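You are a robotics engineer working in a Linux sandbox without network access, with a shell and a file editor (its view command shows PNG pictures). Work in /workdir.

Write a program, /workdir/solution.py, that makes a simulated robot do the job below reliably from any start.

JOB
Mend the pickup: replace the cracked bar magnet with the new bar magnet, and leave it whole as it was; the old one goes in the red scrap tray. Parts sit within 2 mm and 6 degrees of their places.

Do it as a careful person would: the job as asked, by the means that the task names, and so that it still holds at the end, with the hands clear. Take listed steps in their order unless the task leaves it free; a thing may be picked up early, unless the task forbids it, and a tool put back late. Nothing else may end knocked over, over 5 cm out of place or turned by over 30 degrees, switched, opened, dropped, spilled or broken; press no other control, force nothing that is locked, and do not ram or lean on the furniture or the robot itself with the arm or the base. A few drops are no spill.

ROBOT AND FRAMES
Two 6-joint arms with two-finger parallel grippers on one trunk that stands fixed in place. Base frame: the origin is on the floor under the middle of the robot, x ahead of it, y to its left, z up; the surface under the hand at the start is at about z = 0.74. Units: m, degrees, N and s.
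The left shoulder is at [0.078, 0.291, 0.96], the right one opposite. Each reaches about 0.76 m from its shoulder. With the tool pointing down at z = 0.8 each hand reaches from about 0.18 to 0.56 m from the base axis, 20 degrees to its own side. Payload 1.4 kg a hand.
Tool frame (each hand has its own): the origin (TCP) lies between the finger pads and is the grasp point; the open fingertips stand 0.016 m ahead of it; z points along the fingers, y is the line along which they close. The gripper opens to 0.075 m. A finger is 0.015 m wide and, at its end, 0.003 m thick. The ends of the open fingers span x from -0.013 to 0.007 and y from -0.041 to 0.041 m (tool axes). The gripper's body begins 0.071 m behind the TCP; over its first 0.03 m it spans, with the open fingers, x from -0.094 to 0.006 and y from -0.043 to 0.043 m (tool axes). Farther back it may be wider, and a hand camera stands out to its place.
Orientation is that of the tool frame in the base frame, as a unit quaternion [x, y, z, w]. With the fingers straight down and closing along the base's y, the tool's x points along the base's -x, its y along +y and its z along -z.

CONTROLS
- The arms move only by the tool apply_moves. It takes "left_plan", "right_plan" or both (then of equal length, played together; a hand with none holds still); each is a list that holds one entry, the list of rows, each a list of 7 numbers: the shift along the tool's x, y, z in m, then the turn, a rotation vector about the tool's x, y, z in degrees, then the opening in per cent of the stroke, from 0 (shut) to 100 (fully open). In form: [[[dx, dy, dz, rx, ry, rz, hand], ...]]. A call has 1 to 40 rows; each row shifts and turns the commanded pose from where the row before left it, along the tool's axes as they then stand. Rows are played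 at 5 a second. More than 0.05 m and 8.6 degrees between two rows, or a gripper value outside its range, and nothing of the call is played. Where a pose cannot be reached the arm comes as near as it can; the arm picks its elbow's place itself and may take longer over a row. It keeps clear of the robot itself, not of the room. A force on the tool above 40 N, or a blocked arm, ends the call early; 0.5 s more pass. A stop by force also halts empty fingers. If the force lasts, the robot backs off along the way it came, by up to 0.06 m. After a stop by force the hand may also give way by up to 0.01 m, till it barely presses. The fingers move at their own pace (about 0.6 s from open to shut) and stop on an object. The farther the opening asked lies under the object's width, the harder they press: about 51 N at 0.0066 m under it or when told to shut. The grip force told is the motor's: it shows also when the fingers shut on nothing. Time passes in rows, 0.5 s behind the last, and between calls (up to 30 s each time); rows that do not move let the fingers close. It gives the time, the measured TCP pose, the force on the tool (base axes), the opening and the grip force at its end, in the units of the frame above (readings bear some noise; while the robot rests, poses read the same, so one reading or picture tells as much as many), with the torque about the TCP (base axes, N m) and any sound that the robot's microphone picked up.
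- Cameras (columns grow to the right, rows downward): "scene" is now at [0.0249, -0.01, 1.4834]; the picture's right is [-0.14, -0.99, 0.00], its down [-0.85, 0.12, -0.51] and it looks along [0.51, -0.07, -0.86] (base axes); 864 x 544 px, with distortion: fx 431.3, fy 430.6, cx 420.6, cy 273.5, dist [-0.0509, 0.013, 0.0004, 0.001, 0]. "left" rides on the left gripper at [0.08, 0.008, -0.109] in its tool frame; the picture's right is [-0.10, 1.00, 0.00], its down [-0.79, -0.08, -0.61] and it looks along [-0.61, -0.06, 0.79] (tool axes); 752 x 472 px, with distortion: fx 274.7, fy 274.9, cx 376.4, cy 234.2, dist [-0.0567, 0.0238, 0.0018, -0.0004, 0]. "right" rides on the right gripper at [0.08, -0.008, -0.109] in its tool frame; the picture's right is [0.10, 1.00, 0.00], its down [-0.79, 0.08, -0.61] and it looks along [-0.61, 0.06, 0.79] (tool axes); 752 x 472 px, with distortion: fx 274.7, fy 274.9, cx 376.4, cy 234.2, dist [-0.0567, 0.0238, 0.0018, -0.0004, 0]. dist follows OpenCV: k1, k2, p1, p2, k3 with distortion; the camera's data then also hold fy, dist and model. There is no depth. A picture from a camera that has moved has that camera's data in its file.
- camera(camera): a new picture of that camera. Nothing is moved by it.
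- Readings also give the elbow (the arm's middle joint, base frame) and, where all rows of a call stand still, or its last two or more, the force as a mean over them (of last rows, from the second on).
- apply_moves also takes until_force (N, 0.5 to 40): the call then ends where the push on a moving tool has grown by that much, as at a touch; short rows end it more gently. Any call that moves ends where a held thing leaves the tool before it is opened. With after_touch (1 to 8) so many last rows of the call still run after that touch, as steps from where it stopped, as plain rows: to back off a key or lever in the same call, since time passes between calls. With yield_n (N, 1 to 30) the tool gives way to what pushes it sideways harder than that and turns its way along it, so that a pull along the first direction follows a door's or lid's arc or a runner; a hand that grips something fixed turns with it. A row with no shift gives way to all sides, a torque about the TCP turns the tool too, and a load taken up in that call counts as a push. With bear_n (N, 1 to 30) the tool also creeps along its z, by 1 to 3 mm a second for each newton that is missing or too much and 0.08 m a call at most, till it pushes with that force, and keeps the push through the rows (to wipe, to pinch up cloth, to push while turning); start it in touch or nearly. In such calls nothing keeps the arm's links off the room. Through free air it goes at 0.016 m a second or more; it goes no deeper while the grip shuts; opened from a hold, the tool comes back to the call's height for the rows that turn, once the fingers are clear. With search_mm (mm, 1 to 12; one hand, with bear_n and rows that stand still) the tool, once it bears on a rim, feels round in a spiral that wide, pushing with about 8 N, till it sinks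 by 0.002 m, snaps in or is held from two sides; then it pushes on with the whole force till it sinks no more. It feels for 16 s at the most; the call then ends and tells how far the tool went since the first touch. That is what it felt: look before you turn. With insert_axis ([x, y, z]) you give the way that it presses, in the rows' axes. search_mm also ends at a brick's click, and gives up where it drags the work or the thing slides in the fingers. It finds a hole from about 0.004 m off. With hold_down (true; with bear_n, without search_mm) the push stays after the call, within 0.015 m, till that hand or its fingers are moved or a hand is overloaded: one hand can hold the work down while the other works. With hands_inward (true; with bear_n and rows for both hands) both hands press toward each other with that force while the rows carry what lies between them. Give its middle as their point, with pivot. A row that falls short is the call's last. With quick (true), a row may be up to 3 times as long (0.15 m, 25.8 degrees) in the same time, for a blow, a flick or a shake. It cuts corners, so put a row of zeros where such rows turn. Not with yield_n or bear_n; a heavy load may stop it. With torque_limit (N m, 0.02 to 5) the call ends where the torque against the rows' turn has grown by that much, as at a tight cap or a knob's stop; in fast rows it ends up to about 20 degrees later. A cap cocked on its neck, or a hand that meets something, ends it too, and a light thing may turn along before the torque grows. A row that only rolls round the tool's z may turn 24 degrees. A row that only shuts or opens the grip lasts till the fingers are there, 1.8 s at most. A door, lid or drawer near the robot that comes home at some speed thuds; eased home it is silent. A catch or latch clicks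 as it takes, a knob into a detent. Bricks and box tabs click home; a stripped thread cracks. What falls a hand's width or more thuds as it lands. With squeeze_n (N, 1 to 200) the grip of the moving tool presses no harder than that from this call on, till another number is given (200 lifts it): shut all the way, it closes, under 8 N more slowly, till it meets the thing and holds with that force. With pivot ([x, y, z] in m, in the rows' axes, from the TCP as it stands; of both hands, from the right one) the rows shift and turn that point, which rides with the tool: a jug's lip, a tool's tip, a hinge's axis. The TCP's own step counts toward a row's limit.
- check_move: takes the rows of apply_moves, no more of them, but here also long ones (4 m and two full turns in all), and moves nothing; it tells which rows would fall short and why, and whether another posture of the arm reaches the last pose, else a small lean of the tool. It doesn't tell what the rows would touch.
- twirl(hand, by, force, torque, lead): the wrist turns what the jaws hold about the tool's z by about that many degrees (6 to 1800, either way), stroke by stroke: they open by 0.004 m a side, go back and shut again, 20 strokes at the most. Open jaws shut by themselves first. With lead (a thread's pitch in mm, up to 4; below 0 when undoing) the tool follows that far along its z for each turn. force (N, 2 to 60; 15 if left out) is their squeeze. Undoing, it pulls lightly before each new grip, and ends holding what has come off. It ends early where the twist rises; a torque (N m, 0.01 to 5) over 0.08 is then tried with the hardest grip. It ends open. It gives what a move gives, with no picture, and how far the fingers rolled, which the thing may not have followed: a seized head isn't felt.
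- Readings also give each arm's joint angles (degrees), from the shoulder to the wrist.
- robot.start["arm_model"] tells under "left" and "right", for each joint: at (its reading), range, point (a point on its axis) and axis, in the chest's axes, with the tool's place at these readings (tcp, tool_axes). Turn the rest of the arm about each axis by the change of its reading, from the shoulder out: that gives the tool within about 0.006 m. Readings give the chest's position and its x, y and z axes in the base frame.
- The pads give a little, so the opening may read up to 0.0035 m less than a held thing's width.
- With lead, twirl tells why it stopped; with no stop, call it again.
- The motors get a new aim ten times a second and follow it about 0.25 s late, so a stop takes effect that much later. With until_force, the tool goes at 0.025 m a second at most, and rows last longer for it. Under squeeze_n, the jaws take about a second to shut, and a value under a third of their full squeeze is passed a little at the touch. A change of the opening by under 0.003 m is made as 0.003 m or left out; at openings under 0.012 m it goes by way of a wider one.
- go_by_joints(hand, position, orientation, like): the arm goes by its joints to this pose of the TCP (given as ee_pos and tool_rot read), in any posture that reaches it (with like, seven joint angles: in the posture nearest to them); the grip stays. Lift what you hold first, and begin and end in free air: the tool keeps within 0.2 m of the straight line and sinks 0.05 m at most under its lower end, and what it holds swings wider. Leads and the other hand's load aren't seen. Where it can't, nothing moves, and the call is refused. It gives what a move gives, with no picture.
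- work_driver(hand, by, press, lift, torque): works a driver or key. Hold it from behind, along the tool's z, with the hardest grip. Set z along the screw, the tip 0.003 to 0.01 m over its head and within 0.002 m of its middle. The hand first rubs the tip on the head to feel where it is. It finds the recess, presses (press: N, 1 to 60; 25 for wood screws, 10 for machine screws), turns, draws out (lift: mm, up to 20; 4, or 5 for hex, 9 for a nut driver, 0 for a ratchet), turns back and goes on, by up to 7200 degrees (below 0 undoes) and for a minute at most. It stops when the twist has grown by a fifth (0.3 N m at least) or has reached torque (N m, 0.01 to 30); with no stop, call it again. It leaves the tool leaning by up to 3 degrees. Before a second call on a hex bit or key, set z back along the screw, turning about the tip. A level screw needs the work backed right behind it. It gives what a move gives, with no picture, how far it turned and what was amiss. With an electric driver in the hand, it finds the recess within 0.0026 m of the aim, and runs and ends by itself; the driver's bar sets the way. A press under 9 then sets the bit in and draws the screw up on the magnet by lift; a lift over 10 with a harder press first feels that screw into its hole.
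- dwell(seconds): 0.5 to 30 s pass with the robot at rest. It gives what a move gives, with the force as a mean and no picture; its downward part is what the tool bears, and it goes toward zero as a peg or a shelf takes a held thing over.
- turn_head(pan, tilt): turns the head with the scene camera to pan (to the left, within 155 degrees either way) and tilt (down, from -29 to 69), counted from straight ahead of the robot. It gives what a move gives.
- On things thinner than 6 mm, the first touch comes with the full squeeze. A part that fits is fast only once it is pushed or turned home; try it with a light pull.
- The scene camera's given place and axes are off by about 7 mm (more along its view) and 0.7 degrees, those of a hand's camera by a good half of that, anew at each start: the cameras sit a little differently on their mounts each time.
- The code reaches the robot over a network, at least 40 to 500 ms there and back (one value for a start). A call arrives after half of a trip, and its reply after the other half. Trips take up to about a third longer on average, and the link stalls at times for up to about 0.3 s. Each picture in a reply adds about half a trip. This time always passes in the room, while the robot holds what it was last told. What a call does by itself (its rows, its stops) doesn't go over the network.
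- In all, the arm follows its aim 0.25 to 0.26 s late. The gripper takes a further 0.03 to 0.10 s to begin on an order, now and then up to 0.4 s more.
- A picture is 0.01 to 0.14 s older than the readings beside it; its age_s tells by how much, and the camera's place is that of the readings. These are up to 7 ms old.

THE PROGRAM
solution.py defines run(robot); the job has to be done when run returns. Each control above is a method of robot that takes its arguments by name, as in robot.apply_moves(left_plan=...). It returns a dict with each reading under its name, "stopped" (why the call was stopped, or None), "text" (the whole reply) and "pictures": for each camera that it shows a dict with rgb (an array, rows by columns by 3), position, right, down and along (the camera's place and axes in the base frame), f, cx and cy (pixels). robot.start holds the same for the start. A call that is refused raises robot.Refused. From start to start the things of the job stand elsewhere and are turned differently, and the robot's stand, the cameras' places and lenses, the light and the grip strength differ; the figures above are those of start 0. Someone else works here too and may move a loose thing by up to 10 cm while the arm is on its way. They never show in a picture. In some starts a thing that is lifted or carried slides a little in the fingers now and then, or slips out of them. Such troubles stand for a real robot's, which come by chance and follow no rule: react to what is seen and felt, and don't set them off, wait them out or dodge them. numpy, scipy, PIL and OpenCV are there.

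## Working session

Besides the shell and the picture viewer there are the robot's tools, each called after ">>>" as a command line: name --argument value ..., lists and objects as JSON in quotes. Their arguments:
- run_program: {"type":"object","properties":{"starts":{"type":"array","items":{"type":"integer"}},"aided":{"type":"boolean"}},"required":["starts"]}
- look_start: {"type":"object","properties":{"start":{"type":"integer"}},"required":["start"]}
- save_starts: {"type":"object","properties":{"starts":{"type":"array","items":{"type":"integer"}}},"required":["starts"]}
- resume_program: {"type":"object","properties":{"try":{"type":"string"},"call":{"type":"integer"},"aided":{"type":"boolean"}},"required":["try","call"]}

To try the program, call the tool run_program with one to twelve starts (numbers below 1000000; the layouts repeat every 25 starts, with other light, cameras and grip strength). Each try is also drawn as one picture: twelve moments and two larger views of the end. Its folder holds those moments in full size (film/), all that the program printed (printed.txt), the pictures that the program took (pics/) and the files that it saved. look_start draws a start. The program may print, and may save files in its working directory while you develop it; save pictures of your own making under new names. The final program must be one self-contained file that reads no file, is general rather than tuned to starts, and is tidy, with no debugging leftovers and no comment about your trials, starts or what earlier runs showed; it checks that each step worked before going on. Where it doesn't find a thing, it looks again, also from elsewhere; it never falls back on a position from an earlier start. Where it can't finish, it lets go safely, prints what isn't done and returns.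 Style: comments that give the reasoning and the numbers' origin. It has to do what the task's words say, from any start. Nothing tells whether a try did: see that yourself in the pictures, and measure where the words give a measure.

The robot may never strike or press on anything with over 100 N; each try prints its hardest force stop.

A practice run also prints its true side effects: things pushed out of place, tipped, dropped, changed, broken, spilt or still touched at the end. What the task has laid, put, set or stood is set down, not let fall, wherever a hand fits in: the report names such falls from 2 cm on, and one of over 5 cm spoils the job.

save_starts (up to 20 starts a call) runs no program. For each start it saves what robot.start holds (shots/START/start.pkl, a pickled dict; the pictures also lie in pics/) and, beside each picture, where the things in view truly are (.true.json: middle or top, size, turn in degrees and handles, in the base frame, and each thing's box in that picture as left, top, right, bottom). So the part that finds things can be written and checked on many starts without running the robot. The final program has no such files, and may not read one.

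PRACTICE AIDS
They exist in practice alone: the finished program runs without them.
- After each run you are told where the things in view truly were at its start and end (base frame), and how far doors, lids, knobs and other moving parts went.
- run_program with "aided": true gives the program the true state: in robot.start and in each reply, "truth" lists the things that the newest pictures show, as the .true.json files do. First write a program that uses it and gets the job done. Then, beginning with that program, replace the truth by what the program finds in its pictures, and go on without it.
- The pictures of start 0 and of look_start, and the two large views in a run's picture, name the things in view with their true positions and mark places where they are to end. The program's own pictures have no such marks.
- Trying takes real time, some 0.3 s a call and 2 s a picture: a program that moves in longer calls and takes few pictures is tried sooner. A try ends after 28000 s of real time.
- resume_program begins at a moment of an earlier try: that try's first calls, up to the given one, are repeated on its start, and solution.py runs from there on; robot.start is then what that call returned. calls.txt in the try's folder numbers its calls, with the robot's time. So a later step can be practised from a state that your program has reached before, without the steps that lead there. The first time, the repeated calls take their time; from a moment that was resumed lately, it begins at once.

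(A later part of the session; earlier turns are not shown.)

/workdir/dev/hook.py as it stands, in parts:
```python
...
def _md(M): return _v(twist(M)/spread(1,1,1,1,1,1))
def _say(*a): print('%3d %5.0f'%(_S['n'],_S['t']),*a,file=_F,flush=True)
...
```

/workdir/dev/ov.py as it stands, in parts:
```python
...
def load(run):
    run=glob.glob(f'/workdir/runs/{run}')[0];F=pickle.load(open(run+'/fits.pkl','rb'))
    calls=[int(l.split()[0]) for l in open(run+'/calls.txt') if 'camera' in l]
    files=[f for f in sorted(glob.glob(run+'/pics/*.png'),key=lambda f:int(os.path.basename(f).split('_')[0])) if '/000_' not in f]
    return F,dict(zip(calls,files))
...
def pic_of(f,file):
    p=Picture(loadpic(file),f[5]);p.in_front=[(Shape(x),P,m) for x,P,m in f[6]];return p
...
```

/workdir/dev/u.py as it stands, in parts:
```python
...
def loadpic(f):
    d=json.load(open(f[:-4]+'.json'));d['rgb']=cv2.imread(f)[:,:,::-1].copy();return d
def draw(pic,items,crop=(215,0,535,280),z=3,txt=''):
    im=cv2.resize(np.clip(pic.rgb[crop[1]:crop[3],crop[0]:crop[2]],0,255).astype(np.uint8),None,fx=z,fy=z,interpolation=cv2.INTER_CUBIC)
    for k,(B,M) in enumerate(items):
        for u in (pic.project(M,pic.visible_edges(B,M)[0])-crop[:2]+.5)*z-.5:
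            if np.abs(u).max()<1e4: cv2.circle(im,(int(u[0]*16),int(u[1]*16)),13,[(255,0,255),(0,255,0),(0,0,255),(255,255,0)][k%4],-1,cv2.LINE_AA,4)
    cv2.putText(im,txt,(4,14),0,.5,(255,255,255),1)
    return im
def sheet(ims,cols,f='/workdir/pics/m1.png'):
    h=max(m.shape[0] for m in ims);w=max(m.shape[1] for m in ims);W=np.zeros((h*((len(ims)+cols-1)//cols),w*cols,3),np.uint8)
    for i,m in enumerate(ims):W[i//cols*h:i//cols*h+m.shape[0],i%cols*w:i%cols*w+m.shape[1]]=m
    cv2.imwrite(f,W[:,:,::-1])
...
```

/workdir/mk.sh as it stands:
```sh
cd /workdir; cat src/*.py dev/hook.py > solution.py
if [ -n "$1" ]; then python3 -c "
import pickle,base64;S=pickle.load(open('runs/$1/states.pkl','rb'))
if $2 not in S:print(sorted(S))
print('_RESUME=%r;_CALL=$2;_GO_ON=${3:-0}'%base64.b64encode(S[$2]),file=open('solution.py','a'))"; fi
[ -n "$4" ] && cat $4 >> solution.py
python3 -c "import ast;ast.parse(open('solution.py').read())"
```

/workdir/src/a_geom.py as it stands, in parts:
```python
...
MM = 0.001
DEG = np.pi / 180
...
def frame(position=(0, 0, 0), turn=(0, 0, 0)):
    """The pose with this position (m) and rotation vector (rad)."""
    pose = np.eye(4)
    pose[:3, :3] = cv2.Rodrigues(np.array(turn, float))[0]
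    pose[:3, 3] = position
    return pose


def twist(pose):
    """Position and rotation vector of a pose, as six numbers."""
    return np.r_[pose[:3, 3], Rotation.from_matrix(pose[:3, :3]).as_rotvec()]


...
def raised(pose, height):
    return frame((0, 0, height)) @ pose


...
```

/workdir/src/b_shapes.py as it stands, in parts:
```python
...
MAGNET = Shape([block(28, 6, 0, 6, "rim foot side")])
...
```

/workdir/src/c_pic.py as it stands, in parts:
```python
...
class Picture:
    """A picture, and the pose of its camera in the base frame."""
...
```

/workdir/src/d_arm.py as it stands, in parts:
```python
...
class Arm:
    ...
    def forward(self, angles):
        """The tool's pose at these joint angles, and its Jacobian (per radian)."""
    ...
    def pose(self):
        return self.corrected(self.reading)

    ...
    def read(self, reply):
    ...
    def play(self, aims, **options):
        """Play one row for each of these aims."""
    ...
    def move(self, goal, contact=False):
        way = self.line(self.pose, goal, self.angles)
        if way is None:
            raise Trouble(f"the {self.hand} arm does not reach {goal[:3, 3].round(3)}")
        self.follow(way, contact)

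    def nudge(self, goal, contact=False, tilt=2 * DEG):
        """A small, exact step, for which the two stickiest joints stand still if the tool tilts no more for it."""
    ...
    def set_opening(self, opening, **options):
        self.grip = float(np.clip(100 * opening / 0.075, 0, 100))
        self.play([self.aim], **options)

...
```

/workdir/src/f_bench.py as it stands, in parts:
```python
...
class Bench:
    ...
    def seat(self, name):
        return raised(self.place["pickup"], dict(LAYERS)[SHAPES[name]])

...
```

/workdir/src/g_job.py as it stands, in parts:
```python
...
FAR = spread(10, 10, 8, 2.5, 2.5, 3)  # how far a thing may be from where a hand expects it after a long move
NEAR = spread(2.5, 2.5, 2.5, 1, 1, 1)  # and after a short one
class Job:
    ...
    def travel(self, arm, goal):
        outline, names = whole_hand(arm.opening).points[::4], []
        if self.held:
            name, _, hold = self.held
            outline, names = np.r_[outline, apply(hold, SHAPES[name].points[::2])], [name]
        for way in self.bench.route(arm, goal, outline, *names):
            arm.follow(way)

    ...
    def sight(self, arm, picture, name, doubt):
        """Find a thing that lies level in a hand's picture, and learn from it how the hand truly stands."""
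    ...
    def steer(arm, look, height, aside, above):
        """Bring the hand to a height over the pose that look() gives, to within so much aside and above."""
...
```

```bash
cd /workdir && sed -n '/PICK new/,$p' runs/021_start2/log.txt | cut -c1-150 | head -120
```

```text
121   242 PICK new magnet left lean 10 ends False at 444.0 208.0 740.0   0.0   0.0 -75.7
122   243   grip 21.0 -> 20.5
122   243   travel left err -10.7  10.3  -3.0   2.3   3.7   4.4
124   249       see magnet  0.84  -3.3   1.4   6.2   0.0  -0.0   0.4
125   252     move    6.2   2.2 -20.1 |  -0.6  -1.5  -0.0  left   0.0   1.7   0.2 |  -0.2  -0.1   0.2  F  -0.7   1.5   1.3
126   252       see magnet  0.76  -1.8   1.4  -0.9   0.0  -0.0   0.4
127   254     nudge   0.9   3.8  -4.8 |  -0.2  -0.1   0.6  left  -0.9   1.4  -0.4 |   0.3   0.8   0.4  F   0.4  -1.9   0.8
128   254       see magnet  0.80  -0.4   0.2  -0.3   0.0  -0.0  -0.1
129   254       see magnet  0.79   0.0   0.0   0.0   0.0   0.0  -0.0
130   257     move   -0.7   1.8  -9.6 |   0.3   0.8   0.3  left  -0.7  -0.3  -0.7 |   0.0   0.4  -0.0  F  -1.2  -0.1   1.1
131   257       see magnet  0.77  -0.2  -0.0  -1.1  -0.0   0.0   0.0
132   259     move   -0.8  -0.2 -10.9 |   0.0   0.4   0.0  left   1.2  -0.4   0.2 |  -0.0  -0.1  -0.1  F   0.4   0.9   1.0
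133   261     nudge   1.2  -0.4  -3.8 |  -0.0  -0.1  -0.1  left   2.0  -0.6  -1.6 |   0.2   0.2  -0.1  F   1.0  -1.1   5.5
134   263     nudge   2.0  -0.6  -5.6 |   0.2   0.2  -0.1  left   1.9  -0.7  -5.4 |   0.2   0.7  -0.2  F   1.1  -0.7   8.1
135   265   grip 0.0 -> 11.8
137   267       see magnet  0.69   4.6  -0.0   0.0   0.0   1.7  -0.1
138   270     move    0.0   0.0  20.0 |  -0.0   0.0   0.0  left   2.3  -0.2   2.6 |   0.0  -0.2   0.0  F   0.2  -0.3  -0.9
139   270       SLID  -1.4   0.2   1.3   0.2   1.3  -0.2 0.88
139   270 INSERT
139   270   travel left err -10.7  10.3  -6.9   2.3   3.7   4.4
142   277       see P0      0.80   1.7  -0.7  -4.9   0.0  -0.0  -0.3
143   280     move   -0.3  -3.6 -23.8 |   0.1   0.0  -1.2  left   0.3  -1.5  -1.5 |  -0.1  -0.5   0.1  F   0.1  -1.0   1.2
144   280       see P0      0.79   0.4   0.5  -0.2   0.2  -0.1  -0.1
145   282     nudge   0.6  -1.7  -8.7 |  -0.3  -0.6   0.0  left   2.8   0.0   3.0 |  -0.2  -0.6   0.3  F  -0.9   0.6  -0.1
146   282       SLID  -1.2   0.1  -0.2  -0.0  -1.8   0.1 0.65
146   282       see P0      0.80   0.2  -0.1   0.2   0.1  -0.3   0.0
147   285     nudge   2.5  -1.6   3.5 |   1.3  -0.7   0.2  left  -0.5  -0.3   2.6 |   1.5   0.0   0.1  F  -1.8   0.3   0.0
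148   285       SLID  -1.0   0.0   0.1  -0.0  -1.6   0.1 0.63
148   285       see P0      0.77  -0.0  -0.1   0.6   0.1   0.0   0.2
149   287     move   -0.6  -1.8   3.2 |   3.1  -0.1   0.1  left  -0.4   0.5  -2.3 |   0.2  -0.1  -0.0  F  -4.7   2.4  -0.4
150   287       see P0      0.81  -0.2  -0.7  -0.2  -0.3   0.3  -0.1
151   287       see P0      0.81   0.0  -0.0  -0.0   0.0   0.0   0.0
152   290     nudge  -0.8   0.5  -5.1 |   0.4   0.3  -0.1  left   0.5   0.0   0.4 |   0.3   0.1  -0.0  F   2.0  -1.3   2.0
153   290       see P0      0.81   0.2   0.6  -0.4   0.0   0.1  -0.1
154   292     nudge   1.1  -0.3   0.1 |   0.4   0.1  -0.1  left   1.2  -0.8   0.1 |   0.4   0.1  -0.1  F   1.0   0.0  -0.6
155   292       see P0      0.82  -0.6  -0.2  -0.0  -0.0   0.0  -0.0
156   295     nudge   1.1  -0.2   0.0 |   0.4   0.1  -0.1  left  -0.3   0.1   0.3 |   0.5   0.4  -0.2  F  -3.7   2.1   1.4
157   295       see P0      0.81  -0.2   0.0  -0.0  -0.0  -0.0   0.1
158   297     nudge  -0.2   0.4 -12.7 |   0.4   0.4  -0.0  left  -0.6   1.0  -8.3 |   0.6   1.1   0.1  F   3.1  -1.6   5.0
159   297       SLID   0.1  -0.0   0.8   0.0  -0.4  -0.2 0.55
159   297       see P0      0.81   0.8   0.4  -0.3   0.1   0.0  -0.1
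159   297   HEIGHTS   6.0   5.1   4.8   5.8 off   0.4   0.5   5.4   1.0  -1.0  -0.2
160   300     nudge   0.0   0.0   4.7 |   0.0  -0.0  -0.0  left   0.6  -0.2   3.5 |   0.0  -0.0  -0.0  F  -1.5   1.7   0.0
161   300       SLID  -0.5  -0.0   0.3   0.0  -0.3  -0.1 0.56
161   300       see P0      0.81  -0.2  -0.7   0.7   0.0  -0.1   0.0
162   302     nudge  -0.4  -0.3   2.9 |   1.3   1.0   0.3  left  -0.3  -0.3  -0.5 |   1.2   0.8   0.4  F  -3.4   2.7   0.2
163   302       SLID  -1.7   0.0  -0.6   0.0  -0.6  -0.1 0.60
163   302       see P0      0.80  -0.1  -0.2  -0.2  -0.0   0.0  -0.1
164   304     move   -0.5  -2.2  -0.1 |   1.8   0.8   0.4  left  -0.1  -1.4   4.4 |  -0.0  -0.7   0.1  F  -3.4   1.7   2.6
165   304       see P0      0.81   0.4  -0.0  -1.3  -0.3  -0.1   0.1
166   307     nudge   0.2  -1.7   3.1 |  -0.1  -0.4   0.1  left   0.3  -1.4   2.8 |  -0.4  -0.5  -0.1  F  -3.8   2.9   1.5
167   307       SLID   0.9  -0.0   0.4  -0.0   0.0  -0.1 0.46
167   307       see P0      0.82   0.2  -0.2   0.2  -0.0  -0.0   0.1
168   309     nudge   0.1  -0.7   2.5 |  -0.4  -0.5   0.1  left   0.2  -0.7   2.3 |  -0.5  -0.5   0.1  F  -3.0   3.2   1.4
169   309       see P0      0.81  -0.0  -0.2   0.2  -0.1  -0.0  -0.0
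170   312     nudge   0.1  -0.7   2.5 |  -0.5  -0.5   0.0  left   0.3  -0.6   1.9 |  -0.9  -0.4  -0.0  F  -4.0   2.5   0.1
171   312       see P0      0.81   0.0  -0.2   0.3  -0.0  -0.0  -0.0
172   314     nudge   0.0  -0.6   2.2 |  -0.9  -0.4  -0.1  left  -0.1  -0.5   1.9 |  -0.9  -0.4  -0.1  F  -0.5   1.2  -0.3
173   314       see P0      0.81   0.1   0.1   0.3  -0.0  -0.0  -0.0
174   317     nudge   0.1  -0.6   2.2 |  -0.9  -0.4  -0.1  left   0.2  -0.5   2.1 |  -0.9  -0.4  -0.1  F  -2.0   1.5  -0.4
175   317       see P0      0.81   0.1  -0.1   0.1  -0.0   0.0  -0.0
176   319     nudge   0.1  -0.6   2.2 |  -0.9  -0.4  -0.1  left   1.2  -0.3   1.5 |  -1.2  -0.7  -0.1  F  -2.5   3.1  -1.1
177   319       SLID   3.8   0.1   1.9  -0.0   1.2   0.0 0.60
177   319       see P0      0.83   0.2  -0.2  -0.3  -0.1   0.1   0.1
178   322     move    0.9   3.5  -0.8 |  -2.3  -0.6  -0.0  left   2.9   0.8  -2.5 |  -0.9  -0.8  -0.1  F   4.6  -1.6  -0.2
179   322       SLID  -0.1  -0.1   0.3   0.0   0.5   0.3 0.56
179   322       see P0      0.83  -2.2   2.2   0.9   0.2  -0.2   0.2
180   324     nudge   5.0   3.1  -2.0 |  -1.6  -1.0  -0.2  left   3.8   2.2  -2.4 |  -0.8  -0.6  -0.1  F   3.7  -1.5   0.9
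181   324       see P0      0.82  -0.8   0.5   0.1   0.2   0.1  -0.1
182   326     nudge   4.2   2.9  -2.3 |  -0.7  -0.8  -0.2  left  -1.6   1.7  -2.7 |  -0.2   0.3   0.2  F  -1.2  -0.8  -0.6
183   326       see P0      0.81  -0.3  -0.3   0.4   0.1  -0.2   0.1
184   329     nudge  -2.0   2.2  -2.3 |  -0.3   0.3   0.3  left  -0.3   0.7   1.2 |  -0.5  -0.1   0.2  F   4.1  -2.2   1.3
184   329 TROUBLE the left hand does not settle over its goal
185   330 LAY 450.0 400.0 740.0   0.0   0.0 -75.0
185   330   travel left err -11.1   9.5  -2.9   2.7   3.8   4.4
189   341       SLID  -1.2   0.2  -0.7  -0.1  -4.0  -0.1 0.82
190   344     move   -0.2  -2.3 -13.8 |   3.9   0.8   0.2  left   0.8  -0.5   0.7 |   0.8   0.3  -0.3  F  -0.5  -0.6   2.2
191   346     move    0.8  -0.5  -9.3 |   0.8   0.3  -0.3  left   0.4   0.4  -6.6 |  -0.3  -0.3   0.1  F  -2.4  -0.3   4.3
193   349   grip 21.0 -> 20.9
194   351     move    0.0   0.0  26.0 |   0.0   0.0   0.0  left  -1.3   0.4   1.1 |  -0.2  -0.1   0.2  F  -0.1  -0.1  -0.7
195   351       see magnet  0.77  -0.8   0.2   6.6   0.0   0.0   0.8
196   354     move    0.0   0.0  86.4 |  -0.0   0.0   0.0  left   1.2   0.7  -1.6 |  -0.0   0.0   0.0  F   0.4   0.4  -0.9
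196   354   travel left err -11.1   9.5  -9.5   2.7   3.8   4.4
203   375 TROUBLE the head's camera does not find the tray
Traceback (most recent call last):
  File "solution.py", line 1056, in work
    self.transfer(*step)
    ~~~~~~~~~~~~~^^^^^^^
  File "solution.py", line 1150, in g
    return f(J,*a)
  File "solution.py", line 1034, in transfer
    self.insert(goal)
    ~~~~~~~~~~~^^^^^^
  File "solution.py", line 1150, in g
    return f(J,*a)
  File "solution.py", line 1104, in g
    return f(s,*a,**kw)
  File "solution.py", line 977, in insert
    goal = self.steer(arm, look, entry + 2.5 * MM, 0.7 * MM, 1.8 * MM)
  File "solution.py", line 899, in steer
    raise Trouble(f"the {arm.hand} hand does not settle over its goal")
<run_path>.Trouble: the left hand does not settle over its goal

During handling of the above exception, another exception occurred:

Traceback (most recent call last):
  File "solution.py", line 1171, in run
    try: (_resumed if _RESUME else _run)(_Robot(robot))
         ~~~~~~~~~~~~~~~~~~~~~~~~~~~~~~~^^^^^^^^^^^^^^^
  File "solution.py", line 1065, in run
    Job(robot).work()
    ~~~~~~~~~~~~~~~^^
  File "solution.py", line 1059, in work
    self.recover()
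    ~~~~~~~~~~~~^^
  File "solution.py", line 1150, in g
    return f(J,*a)
  File "solution.py", line 1049, in recover
    self.survey()
    ~~~~~~~~~~~^^
```

```bash
cd /workdir && python3 - <<'E'
__name__='x';exec(open('/workdir/dev/ov.py').read())
F,files=load('021_start2');ims=[]
for c in (137,139,144,146,157,159):
    p=Picture(loadpic(files[c]));p.rgb=255*(p.rgb/255)**.6
    f=[f for f in F if f[0] and int(f[0][:3])==c and f[1]=='magnet'][0];q=pic_of(f,files[c]);q.rgb=p.rgb
    ims.append(draw(q,[(MAGNET,f[2])] if c in(139,144) else [],(305,125,445,275),4.2,str(c)))
sheet(ims,3)
E
```

```text
(no output)
```

View /workdir/pics/m1.png

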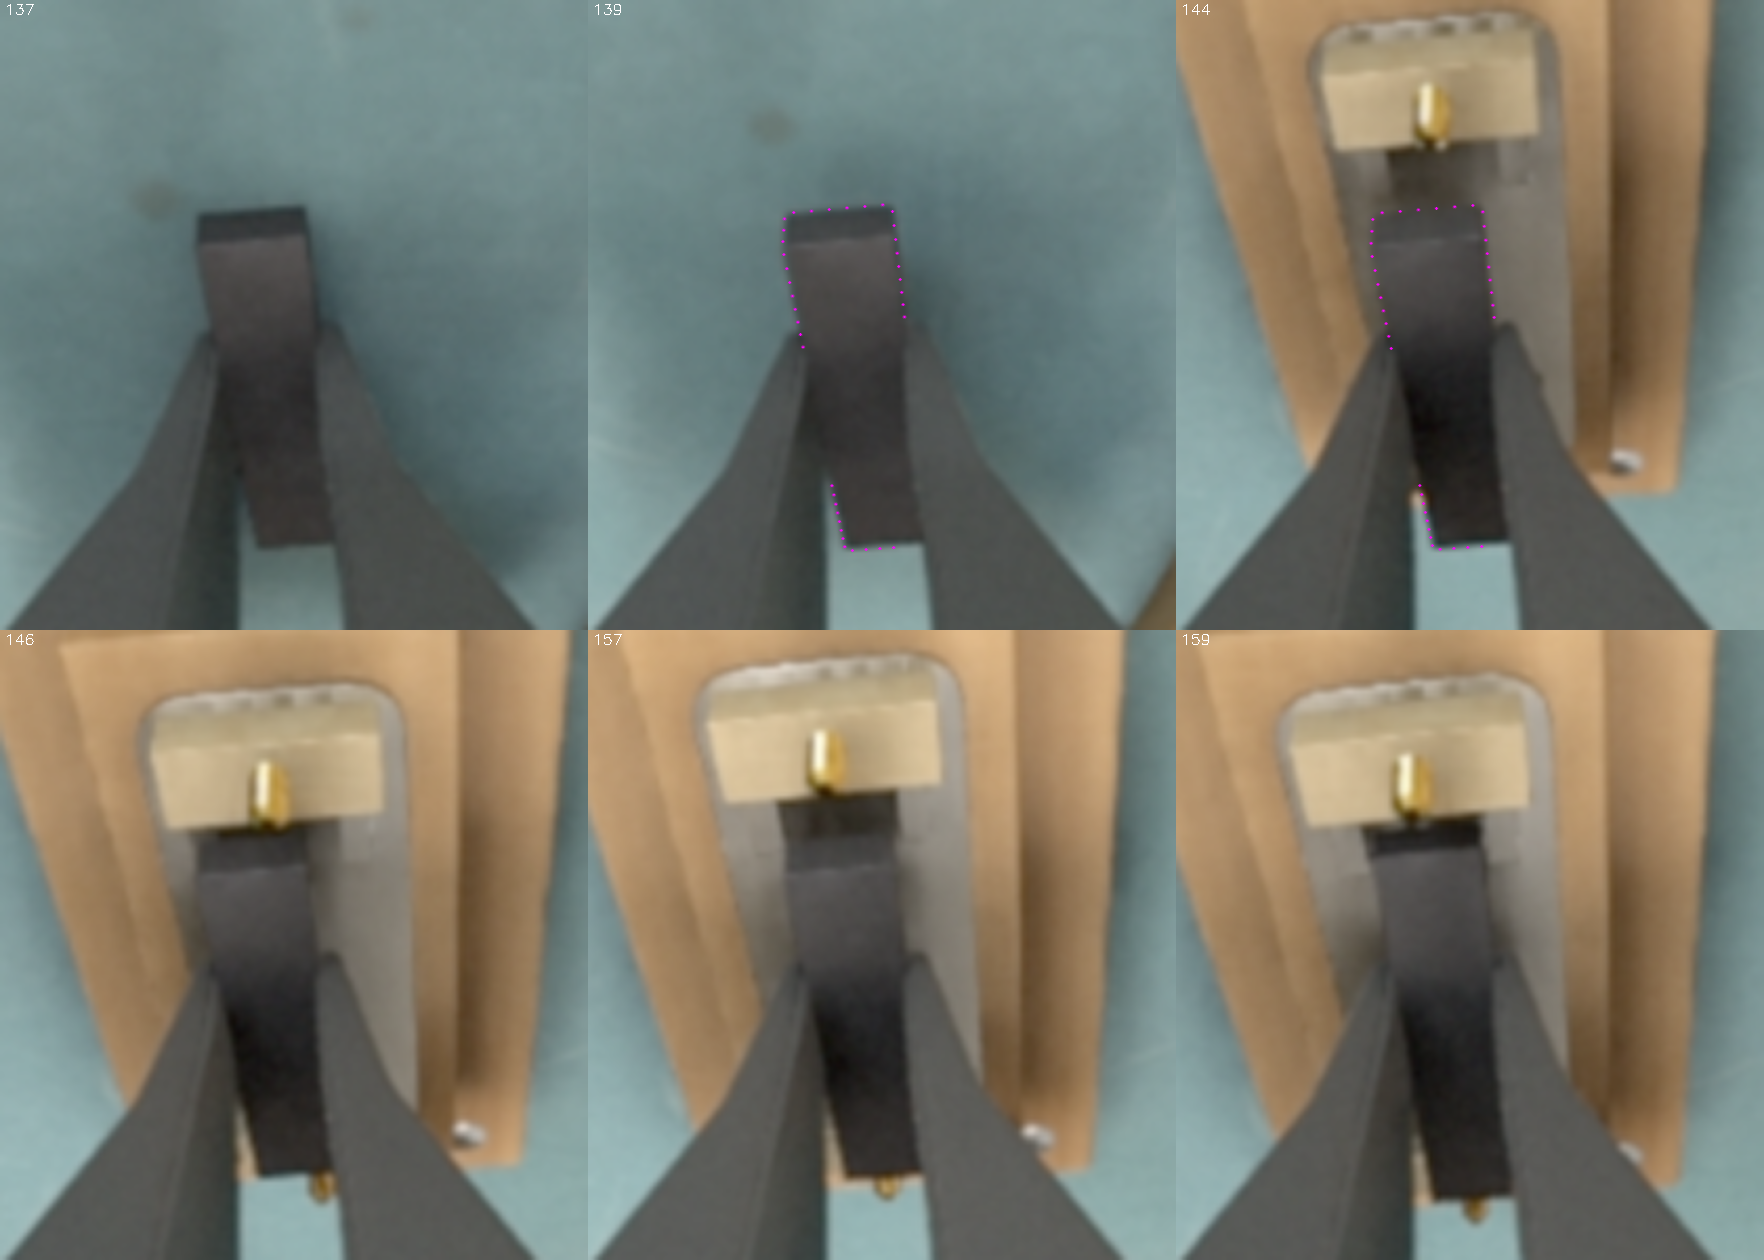

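```bash
cd /workdir && cat > dev/t1.py <<'E'

def _t(J,seat):
    name,grasp,hold=J.held;arm=grasp.arm;bench=J.bench
    arm.set_opening(0,squeeze_n=200)
    def look(doubt=NEAR):
        p=arm.look();p.in_front.append((MAGNET,arm.pose@hold,2*MM));J.sight(arm,p,'pickup',doubt);return seat@frame(off)@inv(hold)
    off=(0,0,0)
    J.travel(arm,raised(seat,.035)@inv(hold));arm.move(raised(look(FAR),.018))
    for off in np.array([(2,0,0),(0,2,0),(-2,-2,0),(2.5,-2,0),(-2.5,2,0)])*MM:
        try:J.steer(arm,look,.010,1.2*MM,3*MM)
        except Trouble:pass
        _say('BEFORE',_md(inv(seat)@arm.pose@hold))
        down=(inv(arm.pose)[:3,:3]@(0,0,-1)).tolist()
        try:arm.play([arm.aim]*10,bear_n=8,search_mm=4,insert_axis=down)
        except Trouble:pass
        arm.aim=arm.angles+arm.lag
        _say([l for l in arm.reply['text'].split('\n') if not l.startswith(('left_','right_','chest','head','t:'))],arm.reply['left_wrist_force'])
        look();_say('AFTER ',_md(inv(seat)@arm.pose@hold))
        arm.move(raised(arm.pose,.018))
Job.insert=_t
E
sed -i "/'bear_n' in kw/d" dev/hook.py; sh mk.sh 021_start2 139 0 dev/t1.py
```

```text
(no output)
```

>>> resume_program --try "021_start2" --call 139

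```text
start 2: the program ran to its end; ended at 460 s after 83 calls; force stops 0; side effects: soap magnet is still touched; picture: runs/022_start2/film.png
truly, at the start (base frame, m): new bar magnet middle [0.452, 0.205, 0.743], turned -75.0 degrees; wound bobbin middle [0.545, 0.13, 0.782], turned -90.0 degrees; pickup cover middle [0.545, 0.13, 0.779], turned -90.0 degrees; red scrap tray top [0.555, -0.16, 0.744], turned -90.0 degrees; magnet rest middle [0.475, -0.04, 0.744], turned -90.0 degrees; red scrap tray middle [0.555, -0.16, 0.752], turned -90.0 degrees
truly, at the end (base frame, m): new bar magnet middle [0.55, 0.13, 0.778], turned -90.0 degrees; wound bobbin middle [0.415, 0.312, 0.746], turned -89.0 degrees; pickup cover middle [0.496, 0.291, 0.751], turned -90.0 degrees; cracked bar magnet middle [0.558, -0.161, 0.747], turned 0.0 degrees; red scrap tray top [0.555, -0.16, 0.744], turned -90.0 degrees; magnet rest middle [0.475, -0.04, 0.744], turned -90.0 degrees; pickup leaflet middle [0.72, 0.269, 0.873], turned -83.0 degrees; red scrap tray middle [0.555, -0.16, 0.752], turned -90.0 degrees
```

```bash
cd /workdir && grep -v "see P0\|nudge" runs/022_start2/log.txt | cut -c1-420
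```

```text
140   273   grip 0.0 -> 11.0
140   273   travel left err -10.7  10.3  -6.9   2.3   3.7   4.4
144   283     move   -0.3  -4.3 -22.6 |  -0.1   0.1  -1.0  left   1.5   0.1  -1.8 |  -0.1  -0.8  -0.2  F  -0.5  -0.3   0.7
151   290 BEFORE   1.5   0.6   7.6  -0.1   0.2  -0.1
152   308 ["left joints allow a turn about the tool's z of: [40.0, -200.0]", 'the left tool went since the first touch: [-0.0005, -0.0001, -0.0016]'] [-4.2, 0.9, 7.4]
153   308 AFTER    2.4   0.9   6.1   2.9  -2.4  -0.3
154   310     move    0.0   0.0  18.0 |   0.0  -0.0  -0.0  left   1.9  -0.4  15.4 |  -0.1  -0.4   0.0  F  -0.3  -0.1  -0.7
156   313     move    3.3   1.1   4.0 |   2.4   2.5   0.3  left   3.1  -0.0   5.0 |   0.2  -0.7   0.5  F  -2.8   1.7   2.1
167   325 BEFORE  -0.7   1.9   9.3  -0.9   0.9   0.2
168   344 ["left joints allow a turn about the tool's z of: [40.0, -200.0]", 'the left tool went since the first touch: [0.0002, -0.0002, -0.0008]'] [-1.6, 0.1, 9.4]
169   344 AFTER   -1.3   4.9   4.9   3.6   2.3  -0.2
170   346     move    0.0   0.0  18.0 |   0.0   0.0   0.0  left   5.4  -1.0  15.9 |  -0.0  -1.2  -0.2  F   0.9  -0.2   0.3
172   349     move   -0.3   0.1   5.0 |  -2.4   2.4   0.1  left  -1.2  -1.6   8.1 |  -0.0  -0.0   0.2  F  -1.8   1.2  -0.1
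183   361 BEFORE  -1.8  -2.3   8.5  -1.3  -0.2   0.2
184   380 ["left joints allow a turn about the tool's z of: [40.0, -200.0]", 'the left tool went since the first touch: [-0.0002, -0.0001, -0.0005]'] [-0.6, 1.3, 8.9]
185   380 AFTER   -1.4   0.2   2.4   0.3   0.4   1.4
186   382     move    0.0   0.0  18.0 |  -0.0  -0.0   0.0  left   0.3  -0.4  16.5 |  -0.1  -0.1   0.2  F  -3.8   1.5   1.2
201   399 BEFORE   2.8  -1.6   7.9  -0.9   0.4  -0.1
202   418 ["left joints allow a turn about the tool's z of: [40.0, -190.0]", 'the left tool went since the first touch: [0.0002, -0.0001, -0.0001]'] [2.9, 3.5, 8.0]
203   418 AFTER    2.8   0.2   7.7   2.8   0.7   1.6
204   421     move    0.0   0.0  18.0 |   0.0   0.0  -0.0  left   0.9  -0.6  15.5 |  -0.1  -0.1   0.2  F   1.0   2.7  -0.9
206   423     move    3.4   5.5   2.1 |  -0.7   2.7  -1.6  left   6.0   4.7   4.4 |  -0.6  -0.4   0.7  F  -2.6   2.4  -0.2
219   438 BEFORE  -2.6   1.1   9.8  -1.1  -1.3   0.1
220   457 ["left joints allow a turn about the tool's z of: [40.0, -200.0]", 'the left tool went since the first touch: [-0.0001, -0.0004, -0.0006]'] [-0.6, 1.3, 9.9]
221   457 AFTER   -1.3   6.1   6.4   4.9  -1.0   0.2
222   459     move    0.0   0.0  18.0 |   0.0   0.0  -0.0  left   2.1  -0.9  16.9 |   0.0  -0.5   0.1  F  -0.2   0.9   2.5
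222   459 END cpu 8
```

```bash
cd /workdir && cat > dev/t2.py <<'E'

def _t(J,seat):
    name,grasp,hold=J.held;arm=grasp.arm;bench=J.bench
    def look(doubt=NEAR):
        p=arm.look();p.in_front.append((MAGNET,arm.pose@hold,2*MM));J.sight(arm,p,'pickup',doubt);return seat@inv(hold)
    J.travel(arm,raised(seat,.035)@inv(hold));G=raised(look(FAR),.025);arm.move(G)
    f=arm.follow;V=lambda x:' '.join('%5.2f'%v for v in x)
    def fo(w,*a,**k):
        q,am=arm.angles,arm.aim;f(w,*a,**k);_say('want',V(w[-1]-q),'| aim',V(arm.aim-am),'| got',V(arm.angles-q),'| lag',V(arm.lag),'|',' '.join('%2.0f'%v for v in arm.slack))
    arm.follow=fo;_say(arm.angles)
    for d in [(0,0,-8),(0,0,-8),(0,0,-5),(0,0,-5),(0,0,-5),(2,0,-5),(2,0,-5),(1,0,-5),(1,0,-5),(1,2,-5),(1,2,-5),(1,1,-5),(1,1,-5),(1,1,-9),(1,1,-13)]:
        arm.nudge(frame(np.array(d)*MM)@G)
Job.insert=_t
E
sh mk.sh 021_start2 139 0 dev/t2.py
```

```text
(no output)
```

>>> resume_program --try "021_start2" --call 139

```text
start 2: the program ran to its end; ended at 313 s after 19 calls; force stops 0; side effects: soap magnet is still touched; picture: runs/023_start2/film.png
truly, at the start (base frame, m): new bar magnet middle [0.452, 0.205, 0.743], turned -75.0 degrees; wound bobbin middle [0.545, 0.13, 0.782], turned -90.0 degrees; pickup cover middle [0.545, 0.13, 0.779], turned -90.0 degrees; red scrap tray top [0.555, -0.16, 0.744], turned -90.0 degrees; magnet rest middle [0.475, -0.04, 0.744], turned -90.0 degrees; red scrap tray middle [0.555, -0.16, 0.752], turned -90.0 degrees
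truly, at the end (base frame, m): new bar magnet middle [0.543, 0.129, 0.778], turned -90.0 degrees; wound bobbin middle [0.415, 0.312, 0.746], turned -89.0 degrees; pickup cover middle [0.496, 0.291, 0.751], turned -90.0 degrees; cracked bar magnet middle [0.558, -0.161, 0.747], turned 0.0 degrees; red scrap tray top [0.555, -0.16, 0.744], turned -90.0 degrees; magnet rest middle [0.475, -0.04, 0.744], turned -90.0 degrees; pickup leaflet middle [0.72, 0.269, 0.873], turned -83.0 degrees; red scrap tray middle [0.555, -0.16, 0.752], turned -90.0 degrees
```

```bash
cd /workdir && grep -v "see P0" runs/023_start2/log.txt | cut -c10-220
```

```text
   travel left err -10.7  10.3  -6.9   2.3   3.7   4.4
     move    0.2  -3.3 -16.0 |   0.0   0.0  -1.2  left   0.1  -1.2   0.3 |  -0.1  -0.4   0.1  F   0.6  -0.6   0.6
 [ 19.77233126  60.33190374  51.2195927   61.35256328  76.36481261
5739]
 want  0.11 -0.00  1.80 -2.19 -0.00  0.26 | aim  0.11 -0.00  1.80 -2.19 -0.00  0.58 | got  0.22  0.46  1.02 -1.47 -0.09  0.14 | lag  0.23  0.56  0.47 -0.76 -0.32 -0.04 |  1  1  1 -1 -1  1
     nudge   0.1  -1.2  -7.7 |  -0.1  -0.4   0.1  left   0.9   0.9   0.6 |  -0.1  -0.5   0.2  F   1.1  -0.1   0.5
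 want -0.13 -0.00 -0.13  0.01  0.00  0.10 | aim -0.22 -0.00 -0.38  0.03  0.00  0.10 | got -0.05 -0.17  1.32 -1.29  0.06  0.05 | lag  0.06  0.73 -1.22  0.56 -0.38  0.01 | -1 -1  1 -1 -1  1
     nudge   0.9   0.9   0.6 |  -0.1  -0.5   0.2  left   1.3   0.1   4.8 |  -0.1  -0.4   0.1  F  -1.4  -0.3  -1.0
 want -0.06 -0.00 -1.80  1.86  0.00  0.07 | aim -0.06 -0.00 -2.10  2.06  0.00  0.07 | got -0.13 -0.23 -1.82  1.56 -0.02 -0.07 | lag  0.13  0.96 -1.50  1.06 -0.36  0.14 | -1 -1 -1  1 -1  1
     nudge   1.3   0.1   7.8 |  -0.1  -0.4   0.1  left  -2.0   0.1  -2.2 |   0.1   0.1   0.1  F  -3.1   2.3  -0.4
 want  0.06 -0.00  0.48 -0.11  0.00  0.13 | aim  0.10 -0.00  0.78 -0.26  0.00  0.13 | got  0.11  0.19 -0.18  0.39 -0.04  0.06 | lag  0.12  0.77 -0.54  0.41 -0.33  0.21 | -1  1 -1  1 -1  1
     nudge  -2.0   0.1  -2.2 |   0.1   0.1   0.1  left  -0.4   0.7  -1.3 |   0.0  -0.3   0.1  F   1.4  -0.5   1.0
 want -0.06 -0.00  0.29 -0.19  0.00  0.06 | aim -0.06 -0.00  0.59 -0.39  0.00  0.06 | got -0.01  0.01  1.32 -0.55  0.00 -0.10 | lag  0.06  0.76 -1.27  0.57 -0.33  0.37 | -1  1  1 -1 -1  1
     nudge  -0.4   0.7  -1.3 |   0.0  -0.3   0.1  left   3.5  -0.8   4.8 |  -0.2  -1.0   0.2  F   2.5  -0.3   0.8
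 want -0.13  0.00 -1.03 -0.06  0.00  0.09 | aim -0.13  0.00 -1.33 -0.06  0.00  0.09 | got -0.14 -0.03 -2.04  0.41 -0.08  0.15 | lag  0.07  0.79 -0.56  0.09 -0.25  0.31 | -1  1 -1  1 -0  1
     nudge   5.5  -0.8   4.8 |  -0.2  -1.0   0.2  left  -2.6   1.1  -4.9 |   0.3   0.5  -0.1  F  -1.7   0.5  -0.2
 want -0.02  0.00  1.08 -0.54  0.00 -0.07 | aim -0.02  0.00  1.38 -0.74  0.00 -0.22 | got  0.04  0.19  1.71 -1.13  0.02  0.03 | lag  0.01  0.60 -0.90  0.48 -0.27  0.05 | -1  1  1 -1 -0 -1
     nudge  -2.6   1.1  -4.9 |   0.3   0.5  -0.1  left   1.4   0.0   4.4 |   0.1  -0.2  -0.1  F   2.0   0.2  -0.2
 want -0.01 -0.00 -1.02  1.12  0.00 -0.06 | aim -0.01 -0.00 -1.32  1.32  0.00 -0.13 | got  0.03 -0.19 -0.15  0.17  0.05  0.05 | lag -0.03  0.80 -2.07  1.63 -0.33 -0.12 | -1 -1 -1  1 -1 -1
     nudge   0.4   0.0   4.4 |   0.1  -0.2  -0.1  left  -0.0   0.3   2.1 |   0.1  -0.0  -0.1  F  -2.1   1.3  -0.4
 want -0.03 -0.00 -0.49  0.62  0.00 -0.10 | aim -0.03 -0.00 -0.49  0.62  0.00 -0.10 | got -0.02  0.11 -1.82  1.62 -0.07 -0.09 | lag -0.04  0.69 -0.74  0.63 -0.26 -0.13 | -1 -1 -1  1 -0 -1
     nudge  -0.0   0.3   2.1 |   0.1  -0.0  -0.1  left  -1.7   0.9  -5.0 |   0.2   0.1  -0.0  F  -3.3   1.4  -0.7
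 want -0.23 -0.00  1.11 -0.60  0.00 -0.23 | aim -0.23 -0.00  1.41 -0.80  0.00 -0.23 | got -0.18  0.20  1.65 -0.79  0.02  0.02 | lag -0.09  0.49 -0.98  0.62 -0.28 -0.38 | -1  1  1 -1 -0 -1
     nudge  -1.7   2.9  -5.0 |   0.2   0.1  -0.0  left   2.7  -0.5   4.2 |  -0.1  -1.0  -0.2  F  -0.3   0.3   0.0
 want -0.04 -0.00 -0.93  0.51  0.00 -0.25 | aim -0.04 -0.00 -1.23  0.71  0.00 -0.25 | got  0.02 -0.21 -1.10  0.57 -0.03 -0.30 | lag -0.15  0.70 -1.10  0.75 -0.24 -0.34 | -1 -1 -1  1 -0 -1
     nudge   2.7  -0.5   4.2 |  -0.1  -1.0  -0.2  left  -0.8   1.0  -2.6 |   0.1  -0.2   0.1  F  -3.0   1.6   0.1
 want  0.03 -0.00  0.59 -0.51  0.00  0.14 | aim  0.04 -0.00  0.89 -0.71  0.00  0.43 | got  0.06  0.15  0.27 -0.07  0.07  0.10 | lag -0.17  0.55 -0.48  0.10 -0.32 -0.00 | -1  1  1 -1 -0  1
     nudge  -0.8   0.0  -2.6 |   0.1  -0.2   0.1  left   0.7  -0.2  -0.1 |  -0.1  -0.5   0.1  F   0.7  -1.3   0.4
 want -0.01 -0.00  0.04 -0.21  0.00  0.06 | aim -0.01 -0.00  0.04 -0.21  0.00  0.06 | got -0.04  0.14 -0.24  0.26 -0.05 -0.06 | lag -0.14  0.41 -0.20 -0.37 -0.26  0.12 | -0  1 -1  1 -0  1
     nudge   0.7  -0.2  -0.1 |  -0.1  -0.5   0.1  left   0.9  -0.5   0.1 |  -0.1  -0.7   0.1  F  -1.9   0.8  -0.3
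 want  0.02 -0.00  0.92 -1.31  0.00  0.10 | aim  0.03 -0.00  1.22 -1.51  0.00  0.10 | got -0.08  0.02  0.25 -0.81 -0.01  0.23 | lag -0.03  0.39  0.78 -1.07 -0.26 -0.01 |  1  1  1 -1 -0  1
     nudge   0.9  -0.5  -3.9 |  -0.1  -0.7   0.1  left  -1.2  -0.4  -2.8 |   0.1  -0.2  -0.2  F   0.9  -0.3   0.8
 want  0.09 -0.00  1.56 -1.54  0.00 -0.12 | aim  0.09 -0.00  1.56 -1.54  0.00 -0.39 | got  0.05  0.10  2.24 -1.89 -0.06 -0.32 | lag -0.00  0.28  0.11 -0.72 -0.20 -0.08 |  1  1  1 -1  0 -1
     nudge  -1.2  -0.4  -6.8 |   0.1  -0.2  -0.2  left   2.0  -0.9   3.9 |   0.0  -0.6   0.1  F   6.3  -0.7   2.5
 END cpu 4
```

```bash
cd /workdir && cat > dev/t2.py <<'E'

def _t(J,seat):
    name,grasp,hold=J.held;arm=grasp.arm;bench=J.bench
    def look(doubt=NEAR):
        p=arm.look();p.in_front.append((MAGNET,arm.pose@hold,2*MM));J.sight(arm,p,'pickup',doubt);return seat@inv(hold)
    J.travel(arm,raised(seat,.035)@inv(hold));G=raised(look(FAR),.025);arm.move(G)
    f=arm.follow;V=lambda x:' '.join('%5.2f'%v for v in x)
    def fo(w,*a,**k):
        q,am=arm.angles,arm.aim;f(w,*a,**k);_say('want',V(w[-1]-q),'| aim',V(arm.aim-am),'| got',V(arm.angles-q),'| lag',V(arm.lag),'|',' '.join('%2.0f'%v for v in arm.slack))
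    arm.follow=fo
    for d in [(0,0,-8),(0,0,-4),(0,0,-8)]:
        arm.nudge(frame(np.array(d)*MM)@G);o=[];t0=arm.reply['t']
        for k in range(8):
            r=J.robot.camera(camera='left');o.append(r['pictures']['left']['position'])
        _say([k for k in r],r['text'][:100]);o=1000*(np.array(o)-o[0]);_say(V(o[:,0]),'|',V(o[:,2]))
        q=arm.angles
        for k in range(3):
            arm.play([arm.aim]);_say('%.1f'%(arm.reply['t']-t0),V(arm.angles-q))
        arm.lag=arm.aim-arm.angles
Job.insert=_t
E
sh mk.sh 021_start2 139 0 dev/t2.py
```

```text
(no output)
```

>>> resume_program --try "021_start2" --call 139

```text
start 2: the program ran to its end; ended at 302 s after 40 calls; force stops 0; side effects: soap magnet is still touched; picture: runs/024_start2/film.png
truly, at the start (base frame, m): new bar magnet middle [0.452, 0.205, 0.743], turned -75.0 degrees; wound bobbin middle [0.545, 0.13, 0.782], turned -90.0 degrees; pickup cover middle [0.545, 0.13, 0.779], turned -90.0 degrees; red scrap tray top [0.555, -0.16, 0.744], turned -90.0 degrees; magnet rest middle [0.475, -0.04, 0.744], turned -90.0 degrees; red scrap tray middle [0.555, -0.16, 0.752], turned -90.0 degrees
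truly, at the end (base frame, m): new bar magnet middle [0.546, 0.127, 0.789], turned -90.0 degrees; wound bobbin middle [0.415, 0.312, 0.746], turned -89.0 degrees; pickup cover middle [0.496, 0.291, 0.751], turned -90.0 degrees; cracked bar magnet middle [0.558, -0.161, 0.747], turned 0.0 degrees; red scrap tray top [0.555, -0.16, 0.744], turned -90.0 degrees; magnet rest middle [0.475, -0.04, 0.744], turned -90.0 degrees; pickup leaflet middle [0.72, 0.269, 0.873], turned -83.0 degrees; red scrap tray middle [0.555, -0.16, 0.752], turned -90.0 degrees
```

```bash
cd /workdir && grep -v "see P0" runs/024_start2/log.txt | cut -c10-220; tail -22 runs/024_start2/calls.txt | tr '\n' ';'
```

```text
   travel left err -10.7  10.3  -6.9   2.3   3.7   4.4
     move   -0.2  -3.9 -15.9 |   0.0  -0.1  -1.2  left  -0.7  -0.2  -3.3 |  -0.2  -0.0   0.2  F   0.6  -0.6   0.8
 want  0.04  0.00  2.61 -2.87 -0.00  0.25 | aim  0.04  0.00  2.61 -2.87 -0.00  0.57 | got  0.15  0.46  2.40 -2.59 -0.07  0.21 | lag  0.18  0.68  0.41 -0.74 -0.36  0.02 |  1  1  1 -1  1  1
     nudge  -0.7  -0.2 -11.3 |  -0.2  -0.0   0.2  left   1.9   0.6   3.1 |  -0.2  -0.3   0.2  F   1.0  -0.1   0.8
 ['stopped', 'text', 'taken', 'pictures'] taken
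  0.00  0.00  0.00  0.00 -0.10 -0.10 -0.10 -0.10 |  0.00  0.00  0.00 -0.10 -0.10 -0.10 -0.10 -0.10
 2.8  0.02 -0.04  0.12 -0.09  0.00  0.02
 3.7  0.01 -0.07  0.23 -0.16  0.00  0.01
 4.5  0.03 -0.09  0.27 -0.18  0.00  0.03
 want -0.16 -0.00 -1.71  1.57 -0.00  0.00 | aim -0.26 -0.00 -2.01  1.77 -0.00  0.00 | got -0.20 -0.05 -0.71  0.54 -0.03 -0.09 | lag  0.10  0.83 -1.16  0.67 -0.34  0.09 | -1  1 -1  1  1  1
     nudge   2.3   0.7   7.5 |  -0.2  -0.3   0.2  left   0.3  -0.4   3.9 |  -0.1  -0.1   0.1  F  -2.1   1.1  -0.1
 ['stopped', 'text', 'taken', 'pictures'] taken
  0.00  0.00  0.00  0.00  0.00  0.00  0.00  0.00 |  0.00  0.00  0.00  0.00  0.00  0.00  0.00  0.00
 2.7 -0.00  0.03 -0.06  0.03 -0.00 -0.00
 3.6 -0.00  0.03 -0.06  0.03 -0.00 -0.00
 4.4 -0.00  0.03 -0.06  0.03 -0.00 -0.00
 want  0.03 -0.00  0.04 -0.15 -0.00  0.09 | aim  0.06 -0.00  0.11 -0.34 -0.00  0.09 | got  0.04 -0.17 -0.05 -0.13 -0.06 -0.08 | lag  0.12  0.97 -0.94  0.43 -0.28  0.27 | -1 -1  0 -1  1  1
     nudge   0.2  -0.4  -0.1 |  -0.1  -0.1   0.1  left  -0.9   0.5  -1.9 |   0.1   0.2   0.2  F  -3.5   1.5   0.1
 ['stopped', 'text', 'taken', 'pictures'] taken
  0.00  0.00  0.00  0.00  0.10  0.10  0.10  0.10 |  0.00  0.00  0.00  0.00  0.00  0.00  0.00  0.00
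 2.8  0.00  0.04 -0.08  0.02 -0.00  0.08
 3.6  0.00  0.04 -0.09  0.04 -0.00  0.08
 4.5 -0.00  0.07 -0.15  0.07 -0.00  0.08
 END cpu 4
158 291.2 s camera;159 291.4 s camera;160 291.6 s camera;161 291.9 s camera;162 292.1 s camera;163 292.3 s camera;164 292.6 s camera;165 293.5 s apply_moves;166 294.4 s apply_moves;167 295.2 s apply_moves;168 297.3 s apply_moves;169 297.4 s camera;170 297.7 s camera;171 297.9 s camera;172 298.2 s camera;173 298.4 s camera;174 298.6 s camera;175 298.9 s camera;176 299.1 s camera;177 300.1 s apply_moves;178 300.9 s apply_moves;179 301.8 s apply_moves;
```

```bash
cd /workdir && cat > dev/t2.py <<'E'

def _t(J,seat):
    name,grasp,hold=J.held;arm=grasp.arm;bench=J.bench
    J.travel(arm,raised(seat,.05)@inv(hold));V=lambda x:' '.join('%5.2f'%v for v in x)
    raw=lambda:np.array(arm.reply['left_joint angles'])[arm.used]
    for d,n in (((0,0,.3,0,0,0),8),((0,0,0,.3,0,0),8),((0,.3,0,0,0,0),9),((0,0,.3,-.3,0,0),8)):
        q=arm.angles;r=raw();o=[];p=[]
        for sg in [1]*n+[-1]*(n+4)+[1]*4:
            arm.play([arm.aim+sg*np.array(d)]);o.append(arm.angles-q);p.append(raw()-r)
        o=np.array(o);p=np.array(p);_say(d)
        for j in (1,2,3):_say(j,' '.join('%4.1f'%v for v in p[:,j]))
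Job.insert=_t
E
sh mk.sh 021_start2 139 0 dev/t2.py
```

```text
(no output)
```

>>> resume_program --try "021_start2" --call 139

```text
start 2: the program ran to its end; ended at 366 s after 100 calls; force stops 0; side effects: soap magnet is still touched; picture: runs/025_start2/film.png
truly, at the start (base frame, m): new bar magnet middle [0.452, 0.205, 0.743], turned -75.0 degrees; wound bobbin middle [0.545, 0.13, 0.782], turned -90.0 degrees; pickup cover middle [0.545, 0.13, 0.779], turned -90.0 degrees; red scrap tray top [0.555, -0.16, 0.744], turned -90.0 degrees; magnet rest middle [0.475, -0.04, 0.744], turned -90.0 degrees; red scrap tray middle [0.555, -0.16, 0.752], turned -90.0 degrees
truly, at the end (base frame, m): new bar magnet middle [0.542, 0.129, 0.819], turned -90.0 degrees; wound bobbin middle [0.415, 0.312, 0.746], turned -89.0 degrees; pickup cover middle [0.496, 0.291, 0.751], turned -90.0 degrees; cracked bar magnet middle [0.558, -0.161, 0.747], turned 0.0 degrees; red scrap tray top [0.555, -0.16, 0.744], turned -90.0 degrees; magnet rest middle [0.475, -0.04, 0.744], turned -90.0 degrees; pickup leaflet middle [0.72, 0.269, 0.873], turned -83.0 degrees; red scrap tray middle [0.555, -0.16, 0.752], turned -90.0 degrees
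```

```bash
cd /workdir && grep -v "see P0" runs/025_start2/log.txt | cut -c10-220
```

```text
   travel left err -10.7  10.3  -6.9   2.3   3.7   4.4
 (0, 0, 0.3, 0, 0, 0)
 1  0.1  0.3  0.4  0.4  0.6  0.7  0.8  0.8  0.7  0.8  0.8  0.9  1.0  1.0  1.0  0.9  0.9  0.9  1.0  0.9  1.0  1.1  1.2  1.2
 2 -0.2  0.0  0.1  0.3  0.6  0.6  0.9  1.2  1.4  0.4  0.4 -0.7 -0.7 -0.3  0.2 -0.5 -0.7 -2.4 -1.9 -2.6 -2.5 -2.5 -1.8 -1.4
 3  0.1  0.7  0.8  0.8  1.1  1.0  0.9  0.9  0.9  1.2  1.1  1.4  1.3  0.5  0.5  0.8  0.7  1.2  0.9  1.3  1.2  1.5  1.3  1.1
 (0, 0, 0, 0.3, 0, 0)
 1  0.0  0.1  0.2  0.2  0.2  0.3  0.2  0.3  0.2  0.2  0.3  0.2  0.2  0.3  0.2  0.2  0.3  0.3  0.2  0.2  0.2  0.2  0.1  0.2
 2  0.2 -0.7 -0.1  0.0  0.3  0.4 -0.4  0.2  0.0 -0.3  0.1  0.1  0.1  0.1  0.1  0.0  0.4  0.4  0.9  1.1  1.1  1.1  1.3  1.3
 3  0.0  1.0  1.0  1.3  1.5  1.4  2.3  2.4  2.2  2.1  1.7  1.3  1.2  0.5  0.5  0.6 -0.2 -0.3 -1.4 -1.5 -1.5 -1.4 -0.8 -0.8
 (0, 0.3, 0, 0, 0, 0)
 1  0.0  0.1  0.1  0.2  0.3  0.4  1.1  1.3  1.3  1.6  1.6  1.5  1.4  1.4  1.3  1.2  1.1  1.1  1.0  0.8  0.1 -0.1  0.1 -0.3 -0.2 -0.2
 2  0.0 -1.1 -1.3 -0.8 -0.6 -0.6 -0.7 -0.3  0.1 -0.8 -1.3 -1.2 -0.6 -0.2 -1.1 -1.0 -1.8 -1.5 -2.3 -2.0 -1.3 -1.4 -1.6 -0.3 -0.2 -0.5
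 3  0.1  1.0  1.0  0.8  0.7  0.6  0.6  0.3 -0.1  0.5  0.7  0.9  0.2  0.3  0.6  0.8  0.9  0.9  1.3  1.4  0.8  1.0  0.9  0.4  0.4  0.4
 (0, 0, 0.3, -0.3, 0, 0)
 1  0.1  0.1  0.1  0.2  0.2  0.2  0.3  0.3  0.3  0.2  0.2  0.1  0.1  0.0  0.0  0.0 -0.1 -0.1 -0.2 -0.2 -0.2 -0.1 -0.1  0.0
 2  0.1  0.3  0.6  0.8  0.9  1.0  2.2  2.6  2.7  2.7  2.6  2.5  1.9  1.2  1.1  0.7  0.5  0.1 -0.6 -0.7 -0.7 -0.7 -0.7 -0.2
 3 -0.2 -0.4 -0.7 -0.8 -1.1 -1.3 -2.1 -2.4 -2.4 -2.5 -2.4 -2.3 -1.9 -1.5 -1.3 -0.8 -0.6 -0.2  0.2  0.3  0.3  0.3  0.3  0.2
 END cpu 4
```

```bash
cd /workdir && cat > dev/t2.py <<'E'

def _t(J,seat):
    name,grasp,hold=J.held;arm=grasp.arm;bench=J.bench
    J.travel(arm,raised(seat,.05)@inv(hold));V=lambda x:' '.join('%5.2f'%v for v in x)
    raw=lambda:np.array(arm.reply['left_joint angles'])[arm.used]
    R=arm.forward(arm.aim)[0][:3,:3];rad=np.cross(arm.forward(arm.aim)[1][3:,1],(0,0,1));tan=arm.forward(arm.aim)[1][3:,1]
    for nm,d,n in (('rad',np.r_[R.T@rad*.0004,0,0,0],14),('rot',np.r_[0,0,0,R.T@tan*.12],14),('z',np.r_[R.T@(0,0,.0008),0,0,0],14)):
        q=arm.angles;r=raw();o=[];p=[];P=arm.reading
        for sg in [1]*n+[-1]*n:
            arm.read(J.robot.apply_moves(left_plan=[[[*(sg*d).tolist(),0]]]));p.append([*raw()-r,1000*(arm.reading-P)[:3,3]@rad,1000*(arm.reading-P)[2,3],twist(arm.reading@inv(P))[3:]@tan/DEG])
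        p=np.array(p);_say(nm)
        for j in (1,2,3,6,7,8):_say(j,' '.join('%4.1f'%v for v in p[:,j]))
Job.insert=_t
E
sh mk.sh 021_start2 139 0 dev/t2.py
```

```text
(no output)
```

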